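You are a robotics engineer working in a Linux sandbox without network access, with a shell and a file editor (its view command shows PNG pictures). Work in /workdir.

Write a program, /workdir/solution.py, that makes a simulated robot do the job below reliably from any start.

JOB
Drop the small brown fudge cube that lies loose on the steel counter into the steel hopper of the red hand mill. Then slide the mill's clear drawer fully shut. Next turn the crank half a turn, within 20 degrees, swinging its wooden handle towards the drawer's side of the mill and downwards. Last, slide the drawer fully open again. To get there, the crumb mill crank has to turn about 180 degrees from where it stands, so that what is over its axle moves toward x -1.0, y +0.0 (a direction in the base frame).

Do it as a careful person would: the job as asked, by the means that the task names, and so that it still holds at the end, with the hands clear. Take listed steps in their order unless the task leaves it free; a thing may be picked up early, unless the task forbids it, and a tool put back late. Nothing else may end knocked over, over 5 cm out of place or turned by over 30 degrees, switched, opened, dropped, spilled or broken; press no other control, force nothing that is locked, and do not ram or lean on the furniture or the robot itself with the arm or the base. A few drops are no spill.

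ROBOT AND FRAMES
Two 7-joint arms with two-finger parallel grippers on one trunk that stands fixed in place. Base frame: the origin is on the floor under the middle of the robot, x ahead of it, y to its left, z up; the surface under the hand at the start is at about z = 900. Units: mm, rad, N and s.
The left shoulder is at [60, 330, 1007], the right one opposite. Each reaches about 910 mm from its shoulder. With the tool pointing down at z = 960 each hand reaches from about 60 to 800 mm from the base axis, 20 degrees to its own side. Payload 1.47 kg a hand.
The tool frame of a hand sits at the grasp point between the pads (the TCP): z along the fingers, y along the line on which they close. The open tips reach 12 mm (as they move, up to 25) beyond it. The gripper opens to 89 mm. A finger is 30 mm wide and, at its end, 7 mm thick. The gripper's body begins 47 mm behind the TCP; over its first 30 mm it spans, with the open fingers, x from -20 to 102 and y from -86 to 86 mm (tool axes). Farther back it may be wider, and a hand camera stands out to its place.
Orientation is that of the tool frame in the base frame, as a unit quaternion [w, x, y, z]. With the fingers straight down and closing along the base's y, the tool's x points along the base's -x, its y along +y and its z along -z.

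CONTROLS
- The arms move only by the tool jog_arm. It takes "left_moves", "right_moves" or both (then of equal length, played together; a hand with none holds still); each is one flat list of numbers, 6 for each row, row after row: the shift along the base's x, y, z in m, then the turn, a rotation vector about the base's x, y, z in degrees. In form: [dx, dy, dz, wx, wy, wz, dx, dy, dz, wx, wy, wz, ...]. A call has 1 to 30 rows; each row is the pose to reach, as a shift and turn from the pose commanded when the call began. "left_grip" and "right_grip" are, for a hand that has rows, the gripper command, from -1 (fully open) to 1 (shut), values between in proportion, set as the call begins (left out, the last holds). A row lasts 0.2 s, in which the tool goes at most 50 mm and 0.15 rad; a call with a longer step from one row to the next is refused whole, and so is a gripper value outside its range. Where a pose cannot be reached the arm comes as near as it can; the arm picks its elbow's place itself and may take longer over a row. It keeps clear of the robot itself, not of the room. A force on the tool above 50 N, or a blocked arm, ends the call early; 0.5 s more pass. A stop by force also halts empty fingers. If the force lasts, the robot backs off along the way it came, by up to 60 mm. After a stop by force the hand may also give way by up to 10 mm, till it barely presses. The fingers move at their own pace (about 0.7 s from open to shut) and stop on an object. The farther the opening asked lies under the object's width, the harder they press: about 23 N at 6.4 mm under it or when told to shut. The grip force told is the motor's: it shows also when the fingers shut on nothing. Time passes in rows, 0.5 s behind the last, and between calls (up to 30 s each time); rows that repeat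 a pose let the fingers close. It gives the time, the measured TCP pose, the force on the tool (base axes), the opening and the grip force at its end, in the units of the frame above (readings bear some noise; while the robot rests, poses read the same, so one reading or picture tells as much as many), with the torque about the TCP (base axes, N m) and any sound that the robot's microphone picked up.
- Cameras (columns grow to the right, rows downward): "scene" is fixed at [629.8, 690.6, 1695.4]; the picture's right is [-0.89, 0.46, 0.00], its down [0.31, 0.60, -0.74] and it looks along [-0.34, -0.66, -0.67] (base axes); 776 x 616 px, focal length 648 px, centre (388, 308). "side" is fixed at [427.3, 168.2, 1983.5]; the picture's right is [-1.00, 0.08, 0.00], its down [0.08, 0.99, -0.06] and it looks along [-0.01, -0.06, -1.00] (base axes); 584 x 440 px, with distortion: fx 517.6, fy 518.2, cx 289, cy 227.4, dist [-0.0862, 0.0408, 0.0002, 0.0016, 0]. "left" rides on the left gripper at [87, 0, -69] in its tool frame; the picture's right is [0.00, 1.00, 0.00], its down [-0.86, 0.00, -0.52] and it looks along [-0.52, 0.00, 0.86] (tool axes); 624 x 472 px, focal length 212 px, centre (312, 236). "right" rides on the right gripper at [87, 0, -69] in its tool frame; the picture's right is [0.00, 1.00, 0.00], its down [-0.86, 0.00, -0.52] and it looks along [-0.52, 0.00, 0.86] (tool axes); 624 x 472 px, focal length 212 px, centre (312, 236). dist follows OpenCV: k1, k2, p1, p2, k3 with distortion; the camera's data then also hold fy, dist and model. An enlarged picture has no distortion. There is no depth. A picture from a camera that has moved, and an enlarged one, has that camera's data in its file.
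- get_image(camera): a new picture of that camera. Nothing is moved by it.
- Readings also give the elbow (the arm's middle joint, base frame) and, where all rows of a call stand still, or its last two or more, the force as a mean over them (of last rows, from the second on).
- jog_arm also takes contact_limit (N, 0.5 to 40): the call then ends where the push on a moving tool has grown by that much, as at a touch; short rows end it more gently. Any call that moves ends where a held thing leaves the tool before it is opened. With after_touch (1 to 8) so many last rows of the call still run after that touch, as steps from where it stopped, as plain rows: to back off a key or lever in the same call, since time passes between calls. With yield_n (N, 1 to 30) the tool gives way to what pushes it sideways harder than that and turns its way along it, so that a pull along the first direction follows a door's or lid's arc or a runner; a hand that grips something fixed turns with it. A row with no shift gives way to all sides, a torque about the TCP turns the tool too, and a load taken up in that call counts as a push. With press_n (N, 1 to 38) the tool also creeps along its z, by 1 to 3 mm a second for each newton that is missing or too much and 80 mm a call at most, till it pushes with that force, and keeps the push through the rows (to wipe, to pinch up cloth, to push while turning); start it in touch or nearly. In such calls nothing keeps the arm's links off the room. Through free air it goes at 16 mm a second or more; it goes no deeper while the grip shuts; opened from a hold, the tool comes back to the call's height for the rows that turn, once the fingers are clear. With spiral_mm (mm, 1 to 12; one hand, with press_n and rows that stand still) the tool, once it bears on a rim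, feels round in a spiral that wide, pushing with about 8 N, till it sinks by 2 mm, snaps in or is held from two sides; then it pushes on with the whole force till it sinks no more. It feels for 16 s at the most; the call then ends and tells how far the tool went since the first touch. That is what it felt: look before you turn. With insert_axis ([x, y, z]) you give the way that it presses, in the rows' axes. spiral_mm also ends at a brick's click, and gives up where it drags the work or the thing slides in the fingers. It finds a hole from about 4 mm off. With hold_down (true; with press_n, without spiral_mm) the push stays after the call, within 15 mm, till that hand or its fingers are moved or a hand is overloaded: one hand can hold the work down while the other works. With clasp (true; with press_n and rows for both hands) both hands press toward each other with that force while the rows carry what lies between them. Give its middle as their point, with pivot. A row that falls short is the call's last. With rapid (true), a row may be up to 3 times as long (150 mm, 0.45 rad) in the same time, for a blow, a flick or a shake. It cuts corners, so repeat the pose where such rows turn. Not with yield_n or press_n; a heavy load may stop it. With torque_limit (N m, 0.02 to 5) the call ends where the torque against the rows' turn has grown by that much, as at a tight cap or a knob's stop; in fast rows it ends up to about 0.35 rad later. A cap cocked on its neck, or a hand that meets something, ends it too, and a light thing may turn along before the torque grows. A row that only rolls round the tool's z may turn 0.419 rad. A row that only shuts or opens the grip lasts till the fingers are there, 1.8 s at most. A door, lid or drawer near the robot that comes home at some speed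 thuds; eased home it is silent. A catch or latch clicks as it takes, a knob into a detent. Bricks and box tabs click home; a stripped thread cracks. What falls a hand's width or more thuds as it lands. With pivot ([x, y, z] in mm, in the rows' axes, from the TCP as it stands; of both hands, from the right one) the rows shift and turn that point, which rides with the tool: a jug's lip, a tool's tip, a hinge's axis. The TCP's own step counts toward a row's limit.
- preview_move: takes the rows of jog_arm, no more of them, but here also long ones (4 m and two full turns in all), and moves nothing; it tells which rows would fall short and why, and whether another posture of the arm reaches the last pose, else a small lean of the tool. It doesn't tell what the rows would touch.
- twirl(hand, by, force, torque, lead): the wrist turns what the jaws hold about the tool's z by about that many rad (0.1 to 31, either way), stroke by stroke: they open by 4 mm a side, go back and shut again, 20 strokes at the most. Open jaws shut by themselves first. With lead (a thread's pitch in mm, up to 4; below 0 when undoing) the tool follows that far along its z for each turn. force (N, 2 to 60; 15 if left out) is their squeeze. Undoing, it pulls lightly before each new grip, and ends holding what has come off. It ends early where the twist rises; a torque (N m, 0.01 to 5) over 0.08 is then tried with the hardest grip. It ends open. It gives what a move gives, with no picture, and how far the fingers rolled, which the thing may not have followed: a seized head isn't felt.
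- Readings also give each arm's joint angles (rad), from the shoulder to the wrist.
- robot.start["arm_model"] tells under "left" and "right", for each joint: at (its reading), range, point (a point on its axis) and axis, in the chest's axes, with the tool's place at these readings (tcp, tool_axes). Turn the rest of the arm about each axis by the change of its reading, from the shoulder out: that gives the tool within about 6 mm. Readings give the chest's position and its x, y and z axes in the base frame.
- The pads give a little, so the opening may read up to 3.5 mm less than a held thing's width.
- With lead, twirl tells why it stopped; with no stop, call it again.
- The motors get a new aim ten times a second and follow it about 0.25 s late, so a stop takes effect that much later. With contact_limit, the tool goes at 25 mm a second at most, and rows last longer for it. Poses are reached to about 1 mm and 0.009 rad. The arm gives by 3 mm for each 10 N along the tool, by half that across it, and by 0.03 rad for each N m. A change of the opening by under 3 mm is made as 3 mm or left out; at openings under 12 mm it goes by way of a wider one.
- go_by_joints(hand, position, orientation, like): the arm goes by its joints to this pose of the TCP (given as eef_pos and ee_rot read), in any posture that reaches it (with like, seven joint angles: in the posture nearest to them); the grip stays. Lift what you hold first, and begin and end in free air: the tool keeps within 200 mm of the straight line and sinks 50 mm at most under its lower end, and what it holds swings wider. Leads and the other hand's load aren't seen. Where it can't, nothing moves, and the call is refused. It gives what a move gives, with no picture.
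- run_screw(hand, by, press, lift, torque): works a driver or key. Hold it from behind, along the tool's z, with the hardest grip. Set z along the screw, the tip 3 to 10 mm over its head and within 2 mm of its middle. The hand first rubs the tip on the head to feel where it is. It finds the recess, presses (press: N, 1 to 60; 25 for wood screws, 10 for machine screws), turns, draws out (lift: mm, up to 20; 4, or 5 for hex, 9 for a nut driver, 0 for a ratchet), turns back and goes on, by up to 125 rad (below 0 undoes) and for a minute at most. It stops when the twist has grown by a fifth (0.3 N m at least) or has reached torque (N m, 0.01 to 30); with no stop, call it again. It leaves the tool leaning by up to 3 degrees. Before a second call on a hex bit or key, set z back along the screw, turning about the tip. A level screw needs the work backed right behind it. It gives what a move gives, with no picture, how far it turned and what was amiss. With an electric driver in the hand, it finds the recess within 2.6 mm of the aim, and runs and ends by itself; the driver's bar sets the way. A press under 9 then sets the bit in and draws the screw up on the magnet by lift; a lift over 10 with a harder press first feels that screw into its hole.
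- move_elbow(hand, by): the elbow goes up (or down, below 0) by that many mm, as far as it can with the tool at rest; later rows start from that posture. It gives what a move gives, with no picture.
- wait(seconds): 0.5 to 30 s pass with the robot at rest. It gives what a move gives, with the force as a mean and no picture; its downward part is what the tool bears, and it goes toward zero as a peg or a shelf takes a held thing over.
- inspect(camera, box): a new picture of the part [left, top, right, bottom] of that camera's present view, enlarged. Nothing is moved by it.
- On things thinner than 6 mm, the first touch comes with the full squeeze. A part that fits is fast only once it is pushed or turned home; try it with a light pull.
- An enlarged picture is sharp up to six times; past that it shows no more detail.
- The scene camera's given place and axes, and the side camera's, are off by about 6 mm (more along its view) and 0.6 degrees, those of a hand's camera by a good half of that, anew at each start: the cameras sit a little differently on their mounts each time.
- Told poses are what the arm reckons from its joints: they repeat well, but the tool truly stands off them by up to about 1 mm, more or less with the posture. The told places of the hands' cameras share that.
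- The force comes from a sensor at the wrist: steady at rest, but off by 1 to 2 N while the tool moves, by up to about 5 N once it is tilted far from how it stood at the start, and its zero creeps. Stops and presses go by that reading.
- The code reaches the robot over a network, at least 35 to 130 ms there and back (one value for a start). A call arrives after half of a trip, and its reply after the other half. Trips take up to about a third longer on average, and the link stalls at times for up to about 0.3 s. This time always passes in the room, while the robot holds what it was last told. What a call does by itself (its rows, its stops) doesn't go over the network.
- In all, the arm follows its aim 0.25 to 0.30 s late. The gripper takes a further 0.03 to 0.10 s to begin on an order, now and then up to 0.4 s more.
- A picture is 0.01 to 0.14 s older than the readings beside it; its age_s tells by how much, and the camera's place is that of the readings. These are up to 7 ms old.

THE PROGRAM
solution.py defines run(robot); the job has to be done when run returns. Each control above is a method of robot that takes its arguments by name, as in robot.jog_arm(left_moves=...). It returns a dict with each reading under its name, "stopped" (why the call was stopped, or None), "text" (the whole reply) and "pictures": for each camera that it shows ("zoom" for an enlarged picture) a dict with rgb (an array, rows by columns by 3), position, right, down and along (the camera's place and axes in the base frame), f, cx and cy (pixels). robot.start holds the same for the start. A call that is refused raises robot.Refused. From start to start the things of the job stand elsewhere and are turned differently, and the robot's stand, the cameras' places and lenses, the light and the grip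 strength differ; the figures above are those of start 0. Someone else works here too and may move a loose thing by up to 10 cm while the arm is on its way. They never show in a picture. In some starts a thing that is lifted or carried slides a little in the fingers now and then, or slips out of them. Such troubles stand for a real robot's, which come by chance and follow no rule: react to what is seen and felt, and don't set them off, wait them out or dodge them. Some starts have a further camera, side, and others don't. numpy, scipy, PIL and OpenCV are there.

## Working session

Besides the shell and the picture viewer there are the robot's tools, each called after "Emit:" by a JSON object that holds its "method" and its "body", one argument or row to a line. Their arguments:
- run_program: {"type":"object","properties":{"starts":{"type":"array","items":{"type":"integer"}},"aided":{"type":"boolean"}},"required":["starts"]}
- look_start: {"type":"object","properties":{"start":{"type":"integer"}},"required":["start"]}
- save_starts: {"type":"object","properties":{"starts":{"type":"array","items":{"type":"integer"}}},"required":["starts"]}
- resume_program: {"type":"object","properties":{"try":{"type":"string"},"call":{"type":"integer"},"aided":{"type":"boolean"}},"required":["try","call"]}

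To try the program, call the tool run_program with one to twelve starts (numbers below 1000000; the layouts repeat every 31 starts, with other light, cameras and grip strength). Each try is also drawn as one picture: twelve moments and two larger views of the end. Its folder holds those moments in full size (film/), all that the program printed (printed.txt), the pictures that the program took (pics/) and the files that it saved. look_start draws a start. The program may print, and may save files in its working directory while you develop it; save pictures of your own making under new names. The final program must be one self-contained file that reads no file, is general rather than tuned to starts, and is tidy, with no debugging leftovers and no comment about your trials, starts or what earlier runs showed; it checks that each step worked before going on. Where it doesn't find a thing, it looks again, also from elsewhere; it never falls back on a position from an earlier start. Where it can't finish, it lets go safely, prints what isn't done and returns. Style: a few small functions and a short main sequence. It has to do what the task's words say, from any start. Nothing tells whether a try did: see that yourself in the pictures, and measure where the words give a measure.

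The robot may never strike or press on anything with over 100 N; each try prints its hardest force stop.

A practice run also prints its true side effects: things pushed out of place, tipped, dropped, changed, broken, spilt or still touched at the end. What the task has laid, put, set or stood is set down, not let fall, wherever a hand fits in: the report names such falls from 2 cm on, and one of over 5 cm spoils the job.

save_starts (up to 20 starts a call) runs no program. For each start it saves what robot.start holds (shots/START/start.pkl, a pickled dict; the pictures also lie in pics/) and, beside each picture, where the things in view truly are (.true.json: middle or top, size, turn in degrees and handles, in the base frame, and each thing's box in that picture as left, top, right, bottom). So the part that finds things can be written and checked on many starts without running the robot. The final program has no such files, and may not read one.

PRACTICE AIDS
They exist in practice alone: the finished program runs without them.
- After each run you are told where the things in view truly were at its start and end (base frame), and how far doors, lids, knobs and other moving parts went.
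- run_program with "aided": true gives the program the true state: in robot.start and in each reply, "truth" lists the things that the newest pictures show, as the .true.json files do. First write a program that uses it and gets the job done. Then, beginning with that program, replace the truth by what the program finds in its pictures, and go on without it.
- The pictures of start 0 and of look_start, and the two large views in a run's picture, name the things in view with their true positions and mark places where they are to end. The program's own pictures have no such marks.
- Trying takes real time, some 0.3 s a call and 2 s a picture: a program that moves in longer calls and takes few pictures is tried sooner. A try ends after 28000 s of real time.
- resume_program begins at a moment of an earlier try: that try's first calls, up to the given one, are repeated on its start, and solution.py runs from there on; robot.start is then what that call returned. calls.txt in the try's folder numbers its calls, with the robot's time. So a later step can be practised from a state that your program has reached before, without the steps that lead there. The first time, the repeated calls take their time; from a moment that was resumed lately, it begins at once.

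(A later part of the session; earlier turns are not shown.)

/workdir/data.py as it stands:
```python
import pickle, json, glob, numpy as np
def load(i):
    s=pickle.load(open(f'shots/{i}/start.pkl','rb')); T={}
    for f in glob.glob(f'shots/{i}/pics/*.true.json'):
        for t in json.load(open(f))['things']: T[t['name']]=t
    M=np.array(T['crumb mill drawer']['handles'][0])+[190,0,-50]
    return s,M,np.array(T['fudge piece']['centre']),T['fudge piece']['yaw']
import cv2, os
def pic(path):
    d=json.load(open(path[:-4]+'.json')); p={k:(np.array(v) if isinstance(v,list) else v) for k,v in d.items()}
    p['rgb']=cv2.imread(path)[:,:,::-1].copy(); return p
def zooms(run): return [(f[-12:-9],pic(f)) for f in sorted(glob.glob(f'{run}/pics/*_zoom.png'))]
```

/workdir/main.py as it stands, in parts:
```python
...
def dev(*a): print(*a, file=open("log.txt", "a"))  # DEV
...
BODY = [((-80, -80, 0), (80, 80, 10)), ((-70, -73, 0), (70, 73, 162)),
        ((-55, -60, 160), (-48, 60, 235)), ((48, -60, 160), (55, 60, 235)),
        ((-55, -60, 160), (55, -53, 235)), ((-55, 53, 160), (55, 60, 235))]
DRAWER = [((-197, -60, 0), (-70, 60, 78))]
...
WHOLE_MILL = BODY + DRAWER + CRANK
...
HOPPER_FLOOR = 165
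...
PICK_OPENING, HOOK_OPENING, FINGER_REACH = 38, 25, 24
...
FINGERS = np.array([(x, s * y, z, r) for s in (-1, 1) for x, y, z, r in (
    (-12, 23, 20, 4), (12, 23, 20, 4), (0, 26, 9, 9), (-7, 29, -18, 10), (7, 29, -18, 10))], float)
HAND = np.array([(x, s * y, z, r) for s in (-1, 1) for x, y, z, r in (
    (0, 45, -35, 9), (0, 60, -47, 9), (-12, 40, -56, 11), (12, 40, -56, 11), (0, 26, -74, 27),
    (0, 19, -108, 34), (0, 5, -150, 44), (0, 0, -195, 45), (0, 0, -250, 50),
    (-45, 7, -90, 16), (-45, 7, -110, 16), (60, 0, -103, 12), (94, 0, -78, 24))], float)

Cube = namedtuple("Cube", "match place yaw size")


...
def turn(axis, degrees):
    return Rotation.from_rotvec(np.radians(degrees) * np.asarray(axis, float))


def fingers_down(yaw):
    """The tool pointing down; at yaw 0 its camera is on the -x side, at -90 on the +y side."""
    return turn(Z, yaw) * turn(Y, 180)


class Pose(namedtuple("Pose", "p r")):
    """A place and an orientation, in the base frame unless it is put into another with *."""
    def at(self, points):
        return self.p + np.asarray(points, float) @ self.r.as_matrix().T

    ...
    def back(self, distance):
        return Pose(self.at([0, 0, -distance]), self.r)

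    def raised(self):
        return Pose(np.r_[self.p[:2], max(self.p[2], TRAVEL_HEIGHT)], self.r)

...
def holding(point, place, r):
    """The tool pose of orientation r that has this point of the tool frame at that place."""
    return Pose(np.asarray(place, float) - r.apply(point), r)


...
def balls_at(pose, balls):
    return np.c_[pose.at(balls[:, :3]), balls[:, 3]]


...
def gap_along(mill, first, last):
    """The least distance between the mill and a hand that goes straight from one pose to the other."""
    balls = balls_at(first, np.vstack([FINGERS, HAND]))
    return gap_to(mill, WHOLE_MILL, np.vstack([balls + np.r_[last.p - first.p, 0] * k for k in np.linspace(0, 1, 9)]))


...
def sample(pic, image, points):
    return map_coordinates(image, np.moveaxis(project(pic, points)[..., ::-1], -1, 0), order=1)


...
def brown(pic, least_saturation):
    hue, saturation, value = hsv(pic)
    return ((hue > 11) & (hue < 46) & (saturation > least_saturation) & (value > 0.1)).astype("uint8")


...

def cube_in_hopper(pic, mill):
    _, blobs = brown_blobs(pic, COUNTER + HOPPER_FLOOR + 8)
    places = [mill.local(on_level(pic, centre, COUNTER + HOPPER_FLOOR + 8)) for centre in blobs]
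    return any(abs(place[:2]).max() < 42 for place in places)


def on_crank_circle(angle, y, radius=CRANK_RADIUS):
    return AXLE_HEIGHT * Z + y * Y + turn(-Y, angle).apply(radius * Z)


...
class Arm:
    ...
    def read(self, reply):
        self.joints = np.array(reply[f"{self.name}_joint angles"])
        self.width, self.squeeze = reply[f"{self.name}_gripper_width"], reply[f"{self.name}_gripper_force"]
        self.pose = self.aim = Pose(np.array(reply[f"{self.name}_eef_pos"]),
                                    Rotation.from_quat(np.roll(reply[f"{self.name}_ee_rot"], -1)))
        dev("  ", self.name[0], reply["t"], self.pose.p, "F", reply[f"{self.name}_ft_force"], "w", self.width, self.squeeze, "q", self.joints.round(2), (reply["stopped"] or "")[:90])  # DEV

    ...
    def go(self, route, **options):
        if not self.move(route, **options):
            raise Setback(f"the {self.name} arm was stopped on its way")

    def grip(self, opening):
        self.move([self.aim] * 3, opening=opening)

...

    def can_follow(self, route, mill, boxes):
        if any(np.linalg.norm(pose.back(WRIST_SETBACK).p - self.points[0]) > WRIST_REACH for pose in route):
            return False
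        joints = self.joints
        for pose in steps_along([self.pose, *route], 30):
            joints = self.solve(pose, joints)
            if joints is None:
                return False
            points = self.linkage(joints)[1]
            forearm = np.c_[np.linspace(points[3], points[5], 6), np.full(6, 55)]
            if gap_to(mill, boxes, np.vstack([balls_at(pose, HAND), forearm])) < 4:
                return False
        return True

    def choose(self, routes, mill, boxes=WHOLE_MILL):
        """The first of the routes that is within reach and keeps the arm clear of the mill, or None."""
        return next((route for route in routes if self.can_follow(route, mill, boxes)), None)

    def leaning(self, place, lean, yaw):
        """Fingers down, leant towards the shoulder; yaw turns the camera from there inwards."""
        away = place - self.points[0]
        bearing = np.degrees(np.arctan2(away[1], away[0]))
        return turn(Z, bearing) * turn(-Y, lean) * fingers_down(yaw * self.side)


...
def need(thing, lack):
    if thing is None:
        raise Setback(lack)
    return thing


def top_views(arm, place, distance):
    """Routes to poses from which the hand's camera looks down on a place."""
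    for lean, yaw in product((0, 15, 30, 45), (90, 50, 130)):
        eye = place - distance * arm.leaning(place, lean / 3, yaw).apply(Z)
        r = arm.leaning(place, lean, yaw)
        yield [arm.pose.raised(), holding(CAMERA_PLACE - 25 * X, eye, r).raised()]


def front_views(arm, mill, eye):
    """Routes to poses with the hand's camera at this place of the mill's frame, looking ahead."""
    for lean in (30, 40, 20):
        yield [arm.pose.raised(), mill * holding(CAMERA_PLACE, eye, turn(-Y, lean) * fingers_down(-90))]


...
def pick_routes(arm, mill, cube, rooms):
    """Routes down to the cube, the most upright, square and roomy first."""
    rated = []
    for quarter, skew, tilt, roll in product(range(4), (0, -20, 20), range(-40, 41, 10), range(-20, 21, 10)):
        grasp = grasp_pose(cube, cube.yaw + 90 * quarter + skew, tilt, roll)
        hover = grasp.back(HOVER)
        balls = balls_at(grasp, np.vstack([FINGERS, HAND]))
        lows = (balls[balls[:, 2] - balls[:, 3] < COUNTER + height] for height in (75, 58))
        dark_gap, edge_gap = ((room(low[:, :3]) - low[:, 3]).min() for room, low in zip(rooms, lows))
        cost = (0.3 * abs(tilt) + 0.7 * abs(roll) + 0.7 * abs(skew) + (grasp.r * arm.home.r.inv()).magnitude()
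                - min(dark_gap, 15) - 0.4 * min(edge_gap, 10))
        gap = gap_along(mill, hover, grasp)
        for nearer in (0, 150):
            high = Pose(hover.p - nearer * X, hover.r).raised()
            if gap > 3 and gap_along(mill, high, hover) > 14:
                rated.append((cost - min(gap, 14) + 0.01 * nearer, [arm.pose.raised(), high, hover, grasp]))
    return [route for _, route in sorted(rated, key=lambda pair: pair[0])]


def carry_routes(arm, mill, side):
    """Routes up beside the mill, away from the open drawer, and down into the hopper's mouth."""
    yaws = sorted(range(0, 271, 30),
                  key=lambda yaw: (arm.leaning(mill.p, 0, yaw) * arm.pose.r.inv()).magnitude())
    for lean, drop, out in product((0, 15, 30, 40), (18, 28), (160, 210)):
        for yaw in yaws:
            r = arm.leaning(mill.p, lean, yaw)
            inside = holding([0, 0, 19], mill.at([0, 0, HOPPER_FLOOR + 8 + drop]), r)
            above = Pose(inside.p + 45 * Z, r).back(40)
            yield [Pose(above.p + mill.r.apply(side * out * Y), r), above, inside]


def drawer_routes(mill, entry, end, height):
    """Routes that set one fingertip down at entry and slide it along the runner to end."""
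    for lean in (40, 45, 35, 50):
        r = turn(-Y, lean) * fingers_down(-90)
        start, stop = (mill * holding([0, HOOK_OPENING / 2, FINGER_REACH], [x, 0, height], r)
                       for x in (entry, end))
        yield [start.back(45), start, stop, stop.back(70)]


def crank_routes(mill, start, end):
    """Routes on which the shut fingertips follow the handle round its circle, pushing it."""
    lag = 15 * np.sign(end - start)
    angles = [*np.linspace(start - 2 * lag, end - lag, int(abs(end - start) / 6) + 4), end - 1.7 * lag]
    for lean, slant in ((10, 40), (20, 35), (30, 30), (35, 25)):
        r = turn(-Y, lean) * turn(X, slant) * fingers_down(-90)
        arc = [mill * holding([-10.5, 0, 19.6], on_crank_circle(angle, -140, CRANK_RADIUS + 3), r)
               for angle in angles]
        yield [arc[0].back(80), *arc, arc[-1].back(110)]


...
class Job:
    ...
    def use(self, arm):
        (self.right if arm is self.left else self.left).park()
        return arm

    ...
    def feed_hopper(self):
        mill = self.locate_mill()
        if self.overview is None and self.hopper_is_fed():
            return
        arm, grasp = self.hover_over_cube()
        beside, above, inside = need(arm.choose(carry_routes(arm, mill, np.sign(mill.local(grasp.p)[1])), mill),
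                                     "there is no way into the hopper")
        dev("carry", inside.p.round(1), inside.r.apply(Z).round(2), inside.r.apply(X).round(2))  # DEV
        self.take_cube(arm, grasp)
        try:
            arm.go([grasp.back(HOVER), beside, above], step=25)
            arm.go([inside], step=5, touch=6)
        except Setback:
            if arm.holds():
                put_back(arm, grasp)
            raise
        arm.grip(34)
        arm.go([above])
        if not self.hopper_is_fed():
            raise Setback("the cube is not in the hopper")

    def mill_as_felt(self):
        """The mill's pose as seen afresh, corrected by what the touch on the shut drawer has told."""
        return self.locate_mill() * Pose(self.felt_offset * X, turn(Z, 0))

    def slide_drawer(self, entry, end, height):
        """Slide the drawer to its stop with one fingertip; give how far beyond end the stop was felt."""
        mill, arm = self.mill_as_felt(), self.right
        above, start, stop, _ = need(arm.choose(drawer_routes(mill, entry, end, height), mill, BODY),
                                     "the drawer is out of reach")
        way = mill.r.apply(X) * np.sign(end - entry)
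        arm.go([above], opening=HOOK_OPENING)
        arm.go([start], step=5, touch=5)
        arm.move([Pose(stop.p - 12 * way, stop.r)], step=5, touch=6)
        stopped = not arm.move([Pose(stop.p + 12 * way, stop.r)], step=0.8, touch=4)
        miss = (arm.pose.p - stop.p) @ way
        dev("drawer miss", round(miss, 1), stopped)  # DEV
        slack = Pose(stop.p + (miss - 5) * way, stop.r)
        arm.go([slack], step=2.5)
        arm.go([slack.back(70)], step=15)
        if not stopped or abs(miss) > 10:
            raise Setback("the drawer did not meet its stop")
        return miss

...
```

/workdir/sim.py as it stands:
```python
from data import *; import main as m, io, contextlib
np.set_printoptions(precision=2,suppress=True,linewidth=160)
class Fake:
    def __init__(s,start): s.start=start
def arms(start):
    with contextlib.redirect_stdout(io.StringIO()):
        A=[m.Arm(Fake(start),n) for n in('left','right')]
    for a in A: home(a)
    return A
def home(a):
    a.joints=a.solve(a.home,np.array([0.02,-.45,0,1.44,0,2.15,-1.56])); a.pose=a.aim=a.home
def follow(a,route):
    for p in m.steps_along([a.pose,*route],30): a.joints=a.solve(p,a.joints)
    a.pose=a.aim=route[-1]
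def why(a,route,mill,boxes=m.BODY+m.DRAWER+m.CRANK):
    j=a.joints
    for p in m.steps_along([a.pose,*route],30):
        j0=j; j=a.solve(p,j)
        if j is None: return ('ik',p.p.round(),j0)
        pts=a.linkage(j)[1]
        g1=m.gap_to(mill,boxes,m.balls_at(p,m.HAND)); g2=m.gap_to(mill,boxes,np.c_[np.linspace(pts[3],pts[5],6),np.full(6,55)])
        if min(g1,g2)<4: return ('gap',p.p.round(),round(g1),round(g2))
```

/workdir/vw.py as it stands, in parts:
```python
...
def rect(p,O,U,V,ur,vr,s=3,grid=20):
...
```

```bash
cd /workdir && python - <<'E'
s=open('main.py').read()
def between(a,b,new):
    global s
    i=s.index(a); j=s.index(b,i); s=s[:i]+new+s[j:]
between('def carry_routes','def drawer_routes','''def carry_routes(arm, mill, side):
    """Routes up beside the mill, away from the open drawer, and down into the hopper's mouth."""
    yaws = sorted(range(0, 271, 30),
                  key=lambda yaw: (arm.leaning(mill.p, 0, yaw) * arm.pose.r.inv()).magnitude())
    for lean, drop in ((0, 18), (15, 18), (15, 28), (30, 18), (30, 28), (40, 28), (50, 38)):
        for (x, y), yaw in product(((0, 160), (-90, 150), (-40, 220), (-170, 190)), yaws):
            r = arm.leaning(mill.p, lean, yaw)
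            inside = holding([0, 0, 19], mill.at([0, 0, HOPPER_FLOOR + 8 + drop]), r)
            above = Pose(inside.p + (58 - drop) * Z, r).back(40)
            yield [Pose(above.p + mill.r.apply([x, side * y, 0]), r), above, inside]


''')
open('main.py','w').write(s)
E
cat > t14.py <<'E'
from sim import *; import time, sys
from multiprocessing import Pool
m.dev=lambda *a:None
s=load(0)[0]
def plan(x,y):
    L,R=arms(s); mill=m.Pose(np.array([x,y,900.]),m.turn(m.Z,0)); o=''
    def tr(a,routes,ch,boxes=m.WHOLE_MILL):
        r=a.choose(routes,mill,boxes)
        if r: follow(a,r)
        return ch if r else '.'
    for a in (L,R):
        r=a.choose(([a.pose.raised(),*route[1:]] for route in m.carry_routes(a,mill,1)),mill)
        o+=str(int(round(np.degrees(np.arccos(-r[-1].r.apply(m.Z)[2]))/10))) if r else '.'
    o+='t' if any(a.choose(m.top_views(a,mill.at([0,0,165]),195),mill) for a in (L,R)) else '.'
    f=lambda: tr(R,m.front_views(R,mill,(-280,30,300)),'f')
    o+=f(); o+=tr(R,m.drawer_routes(mill,-214,-110,38),'s',m.BODY); f()
    v=lambda: tr(R,(r for e in ((-130,-120,370),(-190,-130,350)) for r in m.front_views(R,mill,e)),'v')
    o+=v(); o+=tr(R,m.crank_routes(mill,0,180),'c',m.BODY); o+=v(); o+=f()
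    o+=tr(R,m.drawer_routes(mill,-83,-178,44),'o',m.BODY)
    return o
if __name__=='__main__':
    xs=range(430,781,50); ys=range(-330,271,50)
    with Pool(2) as p:
        print('     ',*[f'{x:<10}' for x in xs])
        for y in ys: print(f'{y:5}',*p.starmap(plan,[(x,y) for x in xs]))
E
export OMP_NUM_THREADS=1 OPENBLAS_NUM_THREADS=1; time python t14.py
```

```text
      430        480        530        580        630        680        730        780       
 -330 .0tf.vcvf. .0tf.vcvf. .0tf.vcvf. .0tf.vcvf. .1tf.vcvf. .1tf.vcvf. .3tf.vcvf. .3tf.v.vf./workdir/t14.py:13: RuntimeWarning: invalid value encountered in arccos
  o+=str(int(round(np.degrees(np.arccos(-r[-1].r.apply(m.Z)[2]))/10))) if r else '.'
/workdir/t14.py:13: RuntimeWarning: invalid value encountered in arccos
  o+=str(int(round(np.degrees(np.arccos(-r[-1].r.apply(m.Z)[2]))/10))) if r else '.'
multiprocessing.pool.RemoteTraceback: 
"""
Traceback (most recent call last):
  File "/workdir/t14.py", line 13, in plan
    o+=str(int(round(np.degrees(np.arccos(-r[-1].r.apply(m.Z)[2]))/10))) if r else '.'
               ~~~~~^^^^^^^^^^^^^^^^^^^^^^^^^^^^^^^^^^^^^^^^^^^^^^^^^^
ValueError: cannot convert float NaN to integer
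"""

The above exception was the direct cause of the following exception:

Traceback (most recent call last):
  File "/workdir/t14.py", line 25, in <module>
    for y in ys: print(f'{y:5}',*p.starmap(plan,[(x,y) for x in xs]))
                                 ~~~~~~~~~^^^^^^^^^^^^^^^^^^^^^^^^^^
ValueError: cannot convert float NaN to integer

real	0m12.168s
user	0m22.504s
sys	0m0.142s
```

```bash
cd /workdir && sed -i 's/np.arccos(-r\[-1\].r.apply(m.Z)\[2\])/np.arccos(min(1,-r[-1].r.apply(m.Z)[2]))/' t14.py; export OMP_NUM_THREADS=1 OPENBLAS_NUM_THREADS=1; time python t14.py
```

```text
      430        480        530        580        630        680        730        780       
 -330 .0tf.vcvf. .0tf.vcvf. .0tf.vcvf. .0tf.vcvf. .1tf.vcvf. .1tf.vcvf. .3tf.vcvf. .3tf.v.vf.
 -280 .0tf.vcvf. .0tf.vcv.. .0tf.vcvf. .0tf.vcvf. .1tf.vcvf. .1tf.vcvf. .3tf.vcvf. .3tf.vcvf.
 -230 .0tf.vcvf. .0tf.vcvf. .0tf.vcvf. .0tf.vcvf. .1tf.vcvf. .1tf.vcvf. .3tf.vcvf. .3tf.vcvf.
 -180 20tf.vcvf. .0tf.vcvf. .0tf.vcvf. .0tfsvcvfo .2tf.vcvf. .1tf.vcvf. 53tf.vcvfo .3tf.vcvfo
 -130 10tfsvcvfo 10tfsvcvfo 10tfsvcvfo .0tfsvcvfo .1tfsvcvfo 51tfsvcvfo 54tfsvcvfo 54tfsvcvfo
  -80 00tfsvcvfo 10tfsvcvfo 10tfsvcvfo .1tfsvcvfo 51tfsvcvfo 54tfsvcvfo 54tfsvcvfo 54tfsvcvfo
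  -30 00tfsvcvfo 00tfsvcvfo 10tfsvcvfo 11tfsvcvfo 51tfsvcvfo 55tfsvcvfo 55tfsvcvfo 54tfsvcvfo
   20 00tfsvcvfo 00tfsvcvfo 11tfsvcvfo 11tfsvcvfo 1.tfsvcvfo 55tfsvcvfo 55tfsvcvfo 55tfsvcvfo
   70 00tfsvcvfo 01tfsvcvfo 01tfsvcvfo 11tfsvcvfo 15tfsvcvfo 45tfsvcvfo 45tfsvcvfo 45tfsvcvfo
  120 01tfsvcvfo 01tfsvcvfo 01tfsvcvfo 1.tfsvcvfo 1.tfsvcvfo 15tfsvcvfo 45tfsvcvfo 4.tfsvcvfo
  170 01tfsvcvfo 01tfsvcvfo 0.tfsvcvfo 0.tfsvcvfo 1.tfsvcvfo 1.tfsvcvfo 35tfsvcvfo 3.tfs....o
  220 0.tfsvcvfo 0.tfsvcvfo 0.tfsvcvfo 0.tfsvcvfo 1.tfsvcvfo 1.tfs.cvfo 3.tfs.cvfo 3.tfs....o
  270 0.tfsvcvfo 0.tfsvcvfo 0.tfs.cvfo 0.tfs.cvfo 1.tfs.cvfo 1.tfs.cvfo 3.tfs....o 3.tf......
real	1m23.198s
user	2m39.532s
sys	0m0.107s
```

```bash
cd /workdir && cat > t15.py <<'E'
from data import *; from vw import *
X,Y,Z=np.eye(3); o=[]
for run,s,n in (('runs/012_start12',12,'027'),('runs/010_start0',0,'024')):
    p=dict(zooms(run))[n]; M=load(s)[1]; print(p['position']-M)
    o.append(np.hstack([rect(p,M+[0,0,z],X,Y,(-70,70),(-70,70),4,10) for z in (163,235)]))
cv2.imwrite('v/a.png',np.vstack(o))
E
python t15.py
```

```text
[-28.   -8.8 359.5]
[ -6.1 -22.7 360.6]
```

View /workdir/v/a.png

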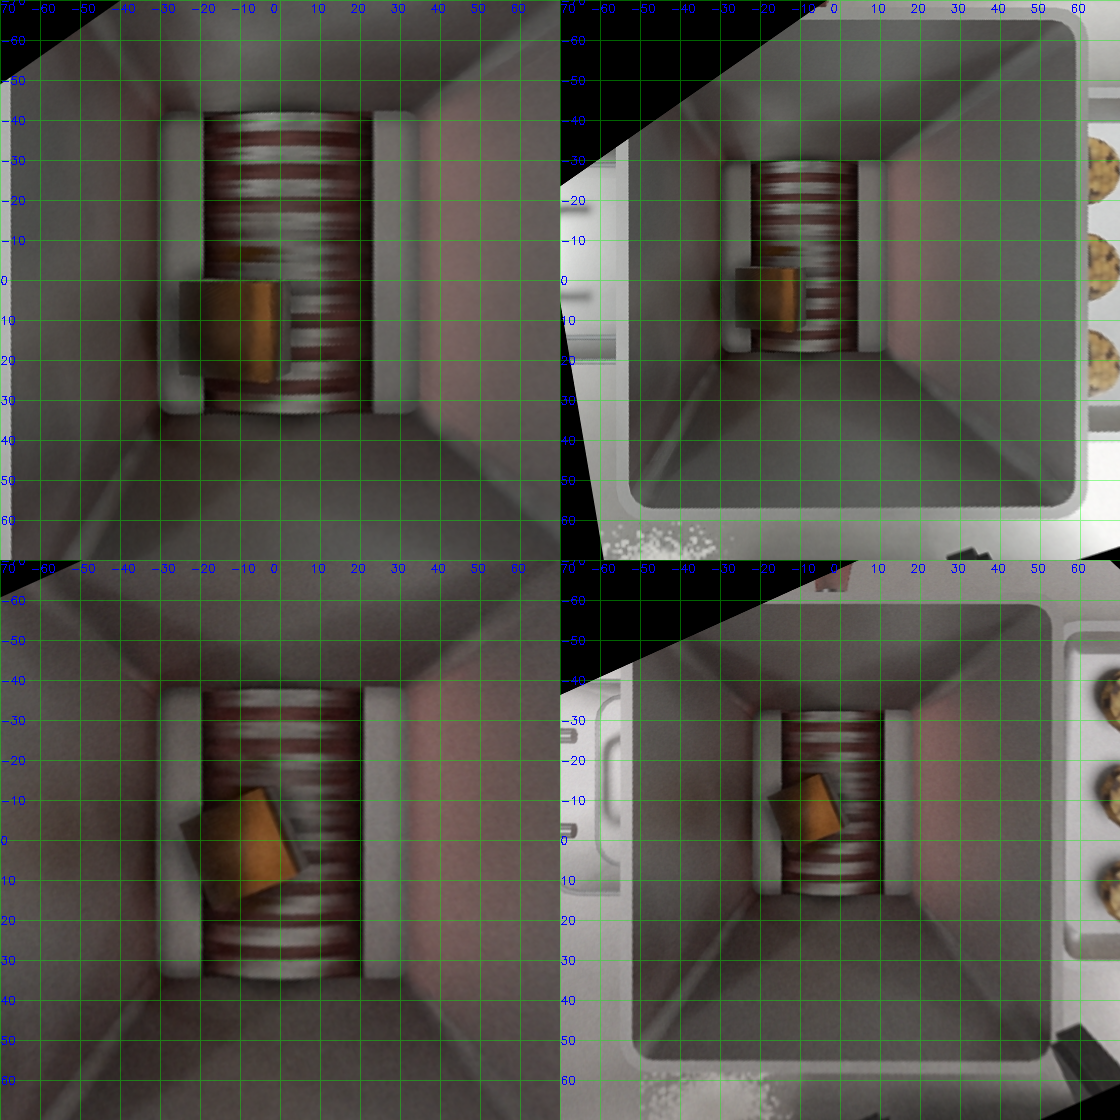

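```bash
cd /workdir && python - <<'E'
s=open('main.py').read()
def between(a,b,new):
    global s
    i=s.index(a); j=s.index(b,i); s=s[:i]+new+s[j:]
def rep(a,b):
    global s
    assert a in s,a
    s=s.replace(a,b)
rep('''
Cube = named''','''WHOLE_HAND = np.vstack([FINGERS, HAND])

Cube = named''')
rep("balls_at(first, np.vstack([FINGERS, HAND]))","balls_at(first, WHOLE_HAND)")
rep("balls_at(grasp, np.vstack([FINGERS, HAND]))","balls_at(grasp, WHOLE_HAND)")
rep("def can_follow(self, route, mill, boxes):","def can_follow(self, route, mill, boxes, hand):")
rep("np.vstack([balls_at(pose, HAND), forearm])) < 4","np.vstack([balls_at(pose, hand), forearm])) < 3")
between("    def choose(","    def leaning",'''    def choose(self, routes, mill, to_touch=False):
        """The first of the routes that is within reach and keeps clear of the mill, or None.

        With to_touch, the fingers and the mill's moving parts need not keep clear.
        """
        boxes, hand = (BODY, HAND) if to_touch else (WHOLE_MILL, WHOLE_HAND)
        return next((route for route in routes if self.can_follow(route, mill, boxes, hand)), None)

''')
rep(", mill, BODY),",", mill, to_touch=True),")
between("def drawer_routes","def crank_routes",'''def drawer_routes(mill, entry, end, height):
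    """Routes that set one fingertip down at entry and slide it along the runner to end."""
    for slant, lean in product((0, 15, -15, 25, -25), (40, 45, 35, 50)):
        r = turn(-Y, lean) * fingers_down(-90) * turn(Y, slant)
        tip = [-slant / 3, HOOK_OPENING / 2, FINGER_REACH]
        start, stop = (mill * holding(tip, [x, 0, height], r) for x in (entry, end))
        yield [start.back(45), start, stop, stop.back(70)]


''')
rep("arm.grip(34)","arm.grip(arm.width + 8)")
rep('''((-55, -60, 160), (-48, 60, 235)), ((48, -60, 160), (55, 60, 235)),
        ((-55, -60, 160), (55, -53, 235)), ((-55, 53, 160), (55, 60, 235))]''','''((-58, -62, 160), (-50, 62, 235)), ((50, -62, 160), (58, 62, 235)),
        ((-58, -62, 160), (58, -54, 235)), ((-58, 54, 160), (58, 62, 235))]''')
open('main.py','w').write(s)
E
sed -i 's/boxes=m.WHOLE_MILL):/boxes=False):/; s/,m.BODY)/,True)/g' t14.py; sed -i 's/m.BODY+m.DRAWER+m.CRANK/m.WHOLE_MILL/' sim.py
python - <<'E'
import main as m, numpy as np
for s in (15,-15):
    r=m.fingers_down(-90)*m.turn(m.Y,s); print(s,r.apply([[15,0,24],[-15,0,24],[-s/3,0,24]]).round(1))
E
export OMP_NUM_THREADS=1 OPENBLAS_NUM_THREADS=1; time python t14.py
```

```text
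15 [[ -0.   20.7 -19.3]
 [  0.   -8.3 -27.1]
 [  0.    1.4 -24.5]]
-15 [[ -0.    8.3 -27.1]
 [  0.  -20.7 -19.3]
 [ -0.   -1.4 -24.5]]
      430        480        530        580        630        680        730        780       
 -330 .0tf.vcvf. .0tf.vcvf. .0tf.vcvf. .0tf.vcvfo .1tfsvcvfo .1tfsvcvfo .3tfsvcvfo .3tfsv.vfo
 -280 .0tf.vcvf. .0tf.vcv.. .0tf.vcvfo .0tfsvcvfo .1tfsvcvfo .1tfsvcvfo .3tfsvcvfo .3tfsvcvfo
 -230 .0tf.vcvfo .0tfsvcvfo .0tfsvcvfo .0tfsvcvfo .1tfsvcvfo .1tfsvcvfo .3tfsvcvfo .3tfsvcvfo
 -180 20tfsvcvfo .0tfsvcvfo .0tfsvcvfo .0tfsvcvfo .2tfsvcvfo .1tfsvcvfo .3tfsvcvfo .3tfsvcvfo
 -130 10tfsvcvfo 10tfsvcvfo 10tfsvcvfo .0tfsvcvfo .1tfsvcvfo .1tfsvcvfo .3tfsvcvfo .3tfsvcvfo
  -80 00tfsvcvfo 10tfsvcvfo 10tfsvcvfo .1tfsvcvfo 31tfsvcvfo 33tfsvcvfo .3tfsvcvfo ..tfsvcvfo
  -30 00tfsvcvfo 00tfsvcvfo 10tfsvcvfo 11tfsvcvfo 31tfsvcvfo 33tfsvcvfo .3tfsvcvfo ..tfsvcvfo
   20 00tfsvcvfo 00tfsvcvfo 11tfsvcvfo 11tfsvcvfo 13tfsvcvfo 33tfsvcvfo 3.tfsvcvfo ..tfsvcvfo
   70 00tfsvcvfo 01tfsvcvfo 01tfsvcvfo 21tfsvcvfo 13tfsvcvfo 33tfsvcvfo 3.tfsvcvfo ..tfsvcvfo
  120 01tfsvcvfo 01tfsvcvfo 01tfsvcvfo 1.tfsvcvfo 1.tfsvcvfo 1.tfsvcvfo 3.tfsvcvfo 3.tfsvcvfo
  170 02tfsvcvfo 01tfsvcvfo 0.tfsvcvfo 0.tfsvcvfo 1.tfsvcvfo 1.tfsvcvfo 3.tfsvcvfo 3.tfs....o
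  220 0.tfsvcvfo 0.tfsvcvfo 0.tfsvcvfo 0.tfsvcvfo 1.tfsvcvfo 1.tfs.cvfo 3.tfs.cvfo 3.tfs....o
  270 0.tfsvcvfo 0.tfsvcvfo 0.tfs.cvfo 0.tfs.cvfo 1.tfs.cvfo 1.tfs.cvfo 3.tfs....o 3.tfs....o
real	1m17.476s
user	2m27.031s
sys	0m0.092s
```

```bash
cd /workdir && python - <<'E'
s=open('main.py').read()
def between(a,b,new):
    global s
    i=s.index(a); j=s.index(b,i); s=s[:i]+new+s[j:]
def rep(a,b):
    global s
    assert a in s,a
    s=s.replace(a,b)
rep("def drawer_routes(mill,","def drawer_routes(arm, mill,")
rep('''fingers_down(-90) * turn(Y, slant)
        tip = [-slant / 3, HOOK_OPENING / 2, FINGER_REACH]''','''fingers_down(90 * arm.side) * turn(Y, slant)
        tip = [-slant / 3, -arm.side * HOOK_OPENING / 2, FINGER_REACH]''')
between('''        mill, arm = self.mill_as_felt(), self.right
        above''','''        way = mill''','''        mill = self.mill_as_felt()
        for arm in (self.right, self.left):
            route = arm.choose(drawer_routes(arm, mill, entry, end, height), mill, to_touch=True)
            if route:
                break
        above, start, stop, _ = need(route, "the drawer is out of reach")
''')
rep("arm.go([above], opening=HOOK_OPENING)","self.use(arm).go([above], opening=HOOK_OPENING)")
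open('main.py','w').write(s)
E
cat > t16.py <<'E'
from data import *; import main as m, sys; from vw import *
m.dev=lambda *a:None
X,Y,Z=np.eye(3); ims=[]
for d in sorted(sum((glob.glob(f'runs/{k}_*') for k in sys.argv[1:]),[])):
    s=int(d.split('start')[1])%31
    if s>20: continue
    M=load(s)[1]; mill=m.Pose(M,m.turn(Z,0))
    for n,p in zooms(d):
        e=p['position']-M
        if abs(e[:2]).max()<70 and 330<e[2]<420:
            g=np.stack(np.meshgrid(np.arange(-36,37.),np.arange(-40,41.),[173.],indexing='ij'),-1)[:,:,0]
            a=[m.sample(p,m.brown(p,t).astype('float32'),M+g).sum() for t in (.36,.3,.2)]
            print(d,n,e.round(),m.cube_in_hopper(p,mill),np.round(a)); 
            im=rect(p,M+[0,0,173],X,Y,(-50,50),(-50,50),1.6,0); cv2.putText(im,f'{d[5:8]}_{d.split("start")[1]} {a[0]:.0f}',(2,12),0,.45,(0,255,0),1); ims.append(im)
while len(ims)%8: ims.append(ims[0]*0)
cv2.imwrite('v/a.png',np.vstack([np.hstack(ims[k:k+8]) for k in range(0,len(ims),8)]))
E
python t16.py 010 012
```

```text
runs/010_start0 024 [ -6. -23. 361.] True [607. 662. 809.]
runs/012_start1 029 [-22. -15. 360.] False [13. 20. 35.]
runs/012_start1 051 [-22. -16. 359.] True [688. 760. 961.]
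runs/012_start10 027 [  7. -23. 360.] True [756. 808. 916.]
runs/012_start12 027 [-28.  -9. 360.] True [564. 632. 779.]
runs/012_start14 026 [  0. -23. 360.] False [23. 25. 55.]
runs/012_start14 047 [ -1. -22. 360.] False [12. 19. 65.]
runs/012_start14 068 [ -1. -23. 361.] False [19. 23. 65.]
runs/012_start14 088 [ -2. -24. 359.] False [13. 20. 65.]
runs/012_start2 029 [-10.  19. 361.] True [595. 651. 899.]
runs/012_start4 027 [ 11. -22. 360.] True [550. 598. 818.]
runs/012_start5 029 [  9. -18. 362.] False [0. 0. 4.]
runs/012_start5 052 [  9. -19. 359.] False [ 0.  0. 11.]
runs/012_start5 076 [  9. -18. 362.] False [0. 1. 8.]
runs/012_start5 097 [  9. -18. 360.] True [526. 613. 770.]
runs/012_start7 014 [ -7.  19. 372.] False [15. 19. 44.]
runs/012_start7 025 [ -5.  20. 373.] False [10. 17. 43.]
runs/012_start7 037 [ -5.  19. 372.] False [11. 18. 27.]
runs/012_start7 048 [ -4.  19. 371.] False [12. 15. 25.]
```

View /workdir/v/a.png

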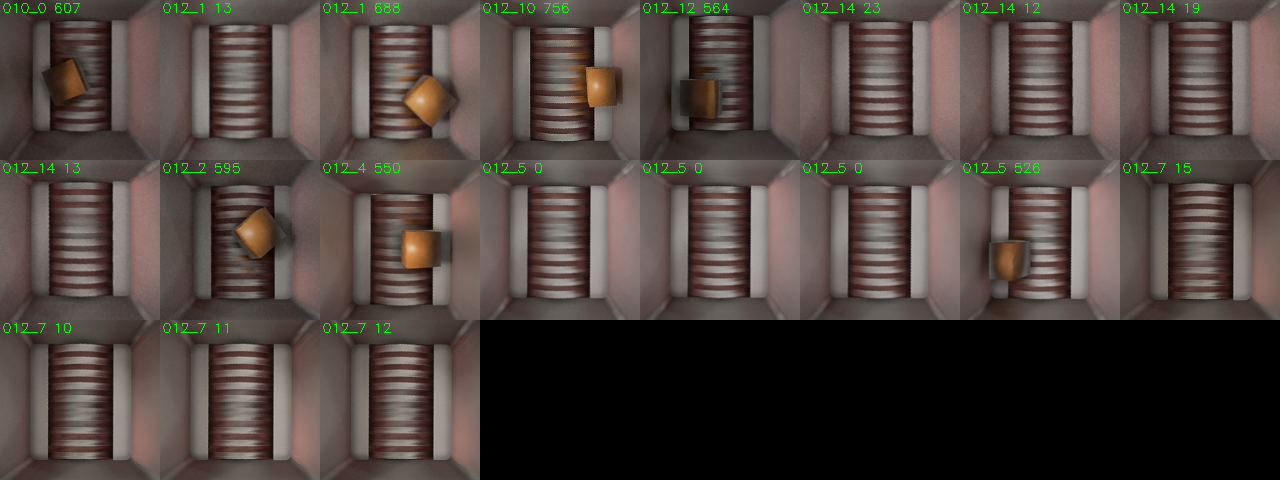

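```bash
cd /workdir && python - <<'E'
s=open('main.py').read()
def between(a,b,new):
    global s
    i=s.index(a); j=s.index(b,i); s=s[:i]+new+s[j:]
between('def cube_in_hopper','def on_crank_circle','''def cube_in_hopper(pic, mill):
    """Whether a good part of the cube's area, in square mm, is brown on the hopper's floor."""
    floor = mill.at(list(product(range(-38, 39), range(-42, 43), [HOPPER_FLOOR + 8])))
    dev("hopper", sample(pic, brown(pic, 0.36), floor).sum())  # DEV
    return sample(pic, brown(pic, 0.36), floor).sum() > 220


''')
open('main.py','w').write(s)
E
cp main.py solution.py
cat > rep.py <<'E'
import sys,glob,re,os
for d in sorted(glob.glob(f'runs/{sys.argv[1]}_*'),key=lambda d:int(d.split('start')[1])):
    if len(sys.argv)>2 and d.split('start')[1] not in sys.argv[2:]: continue
    print('==',d); prev=''; out=[]
    for l in open(d+'/log.txt'):
        l=l.rstrip()
        if l.startswith('  '):
            w=re.search(r' w (\S+) (\S+)',l); F=re.search(r'F (\[.*?\])',l).group(1)
            if 'stopped in' in l and not abs(float(w.group(1))-25)<1: out.append('\n  STOP '+l[3:40]+F+l[l.index('stopped in'):][:75]+'\n')
            elif 10<float(w.group(1))<24 : out.append(f'w{w.group(1)}/{w.group(2)}')
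            elif float(w.group(1))<1 and max(map(abs,eval(F)))>2.5: out.append('F'+F.replace(' ',''))
        elif l.startswith('!!'): out.append('\n  '+l+'\n')
        elif l.startswith('cubes'): out.append('c'+' '.join(re.findall(r'\((0\.\d+),',l)[:2]))
        elif l.startswith('mill'): out.append('m'+l[7:11])
        else: out.append(re.sub(r'\s+',' ',l))
    print(' | '.join(out))
E
```

```text
(no output)
```

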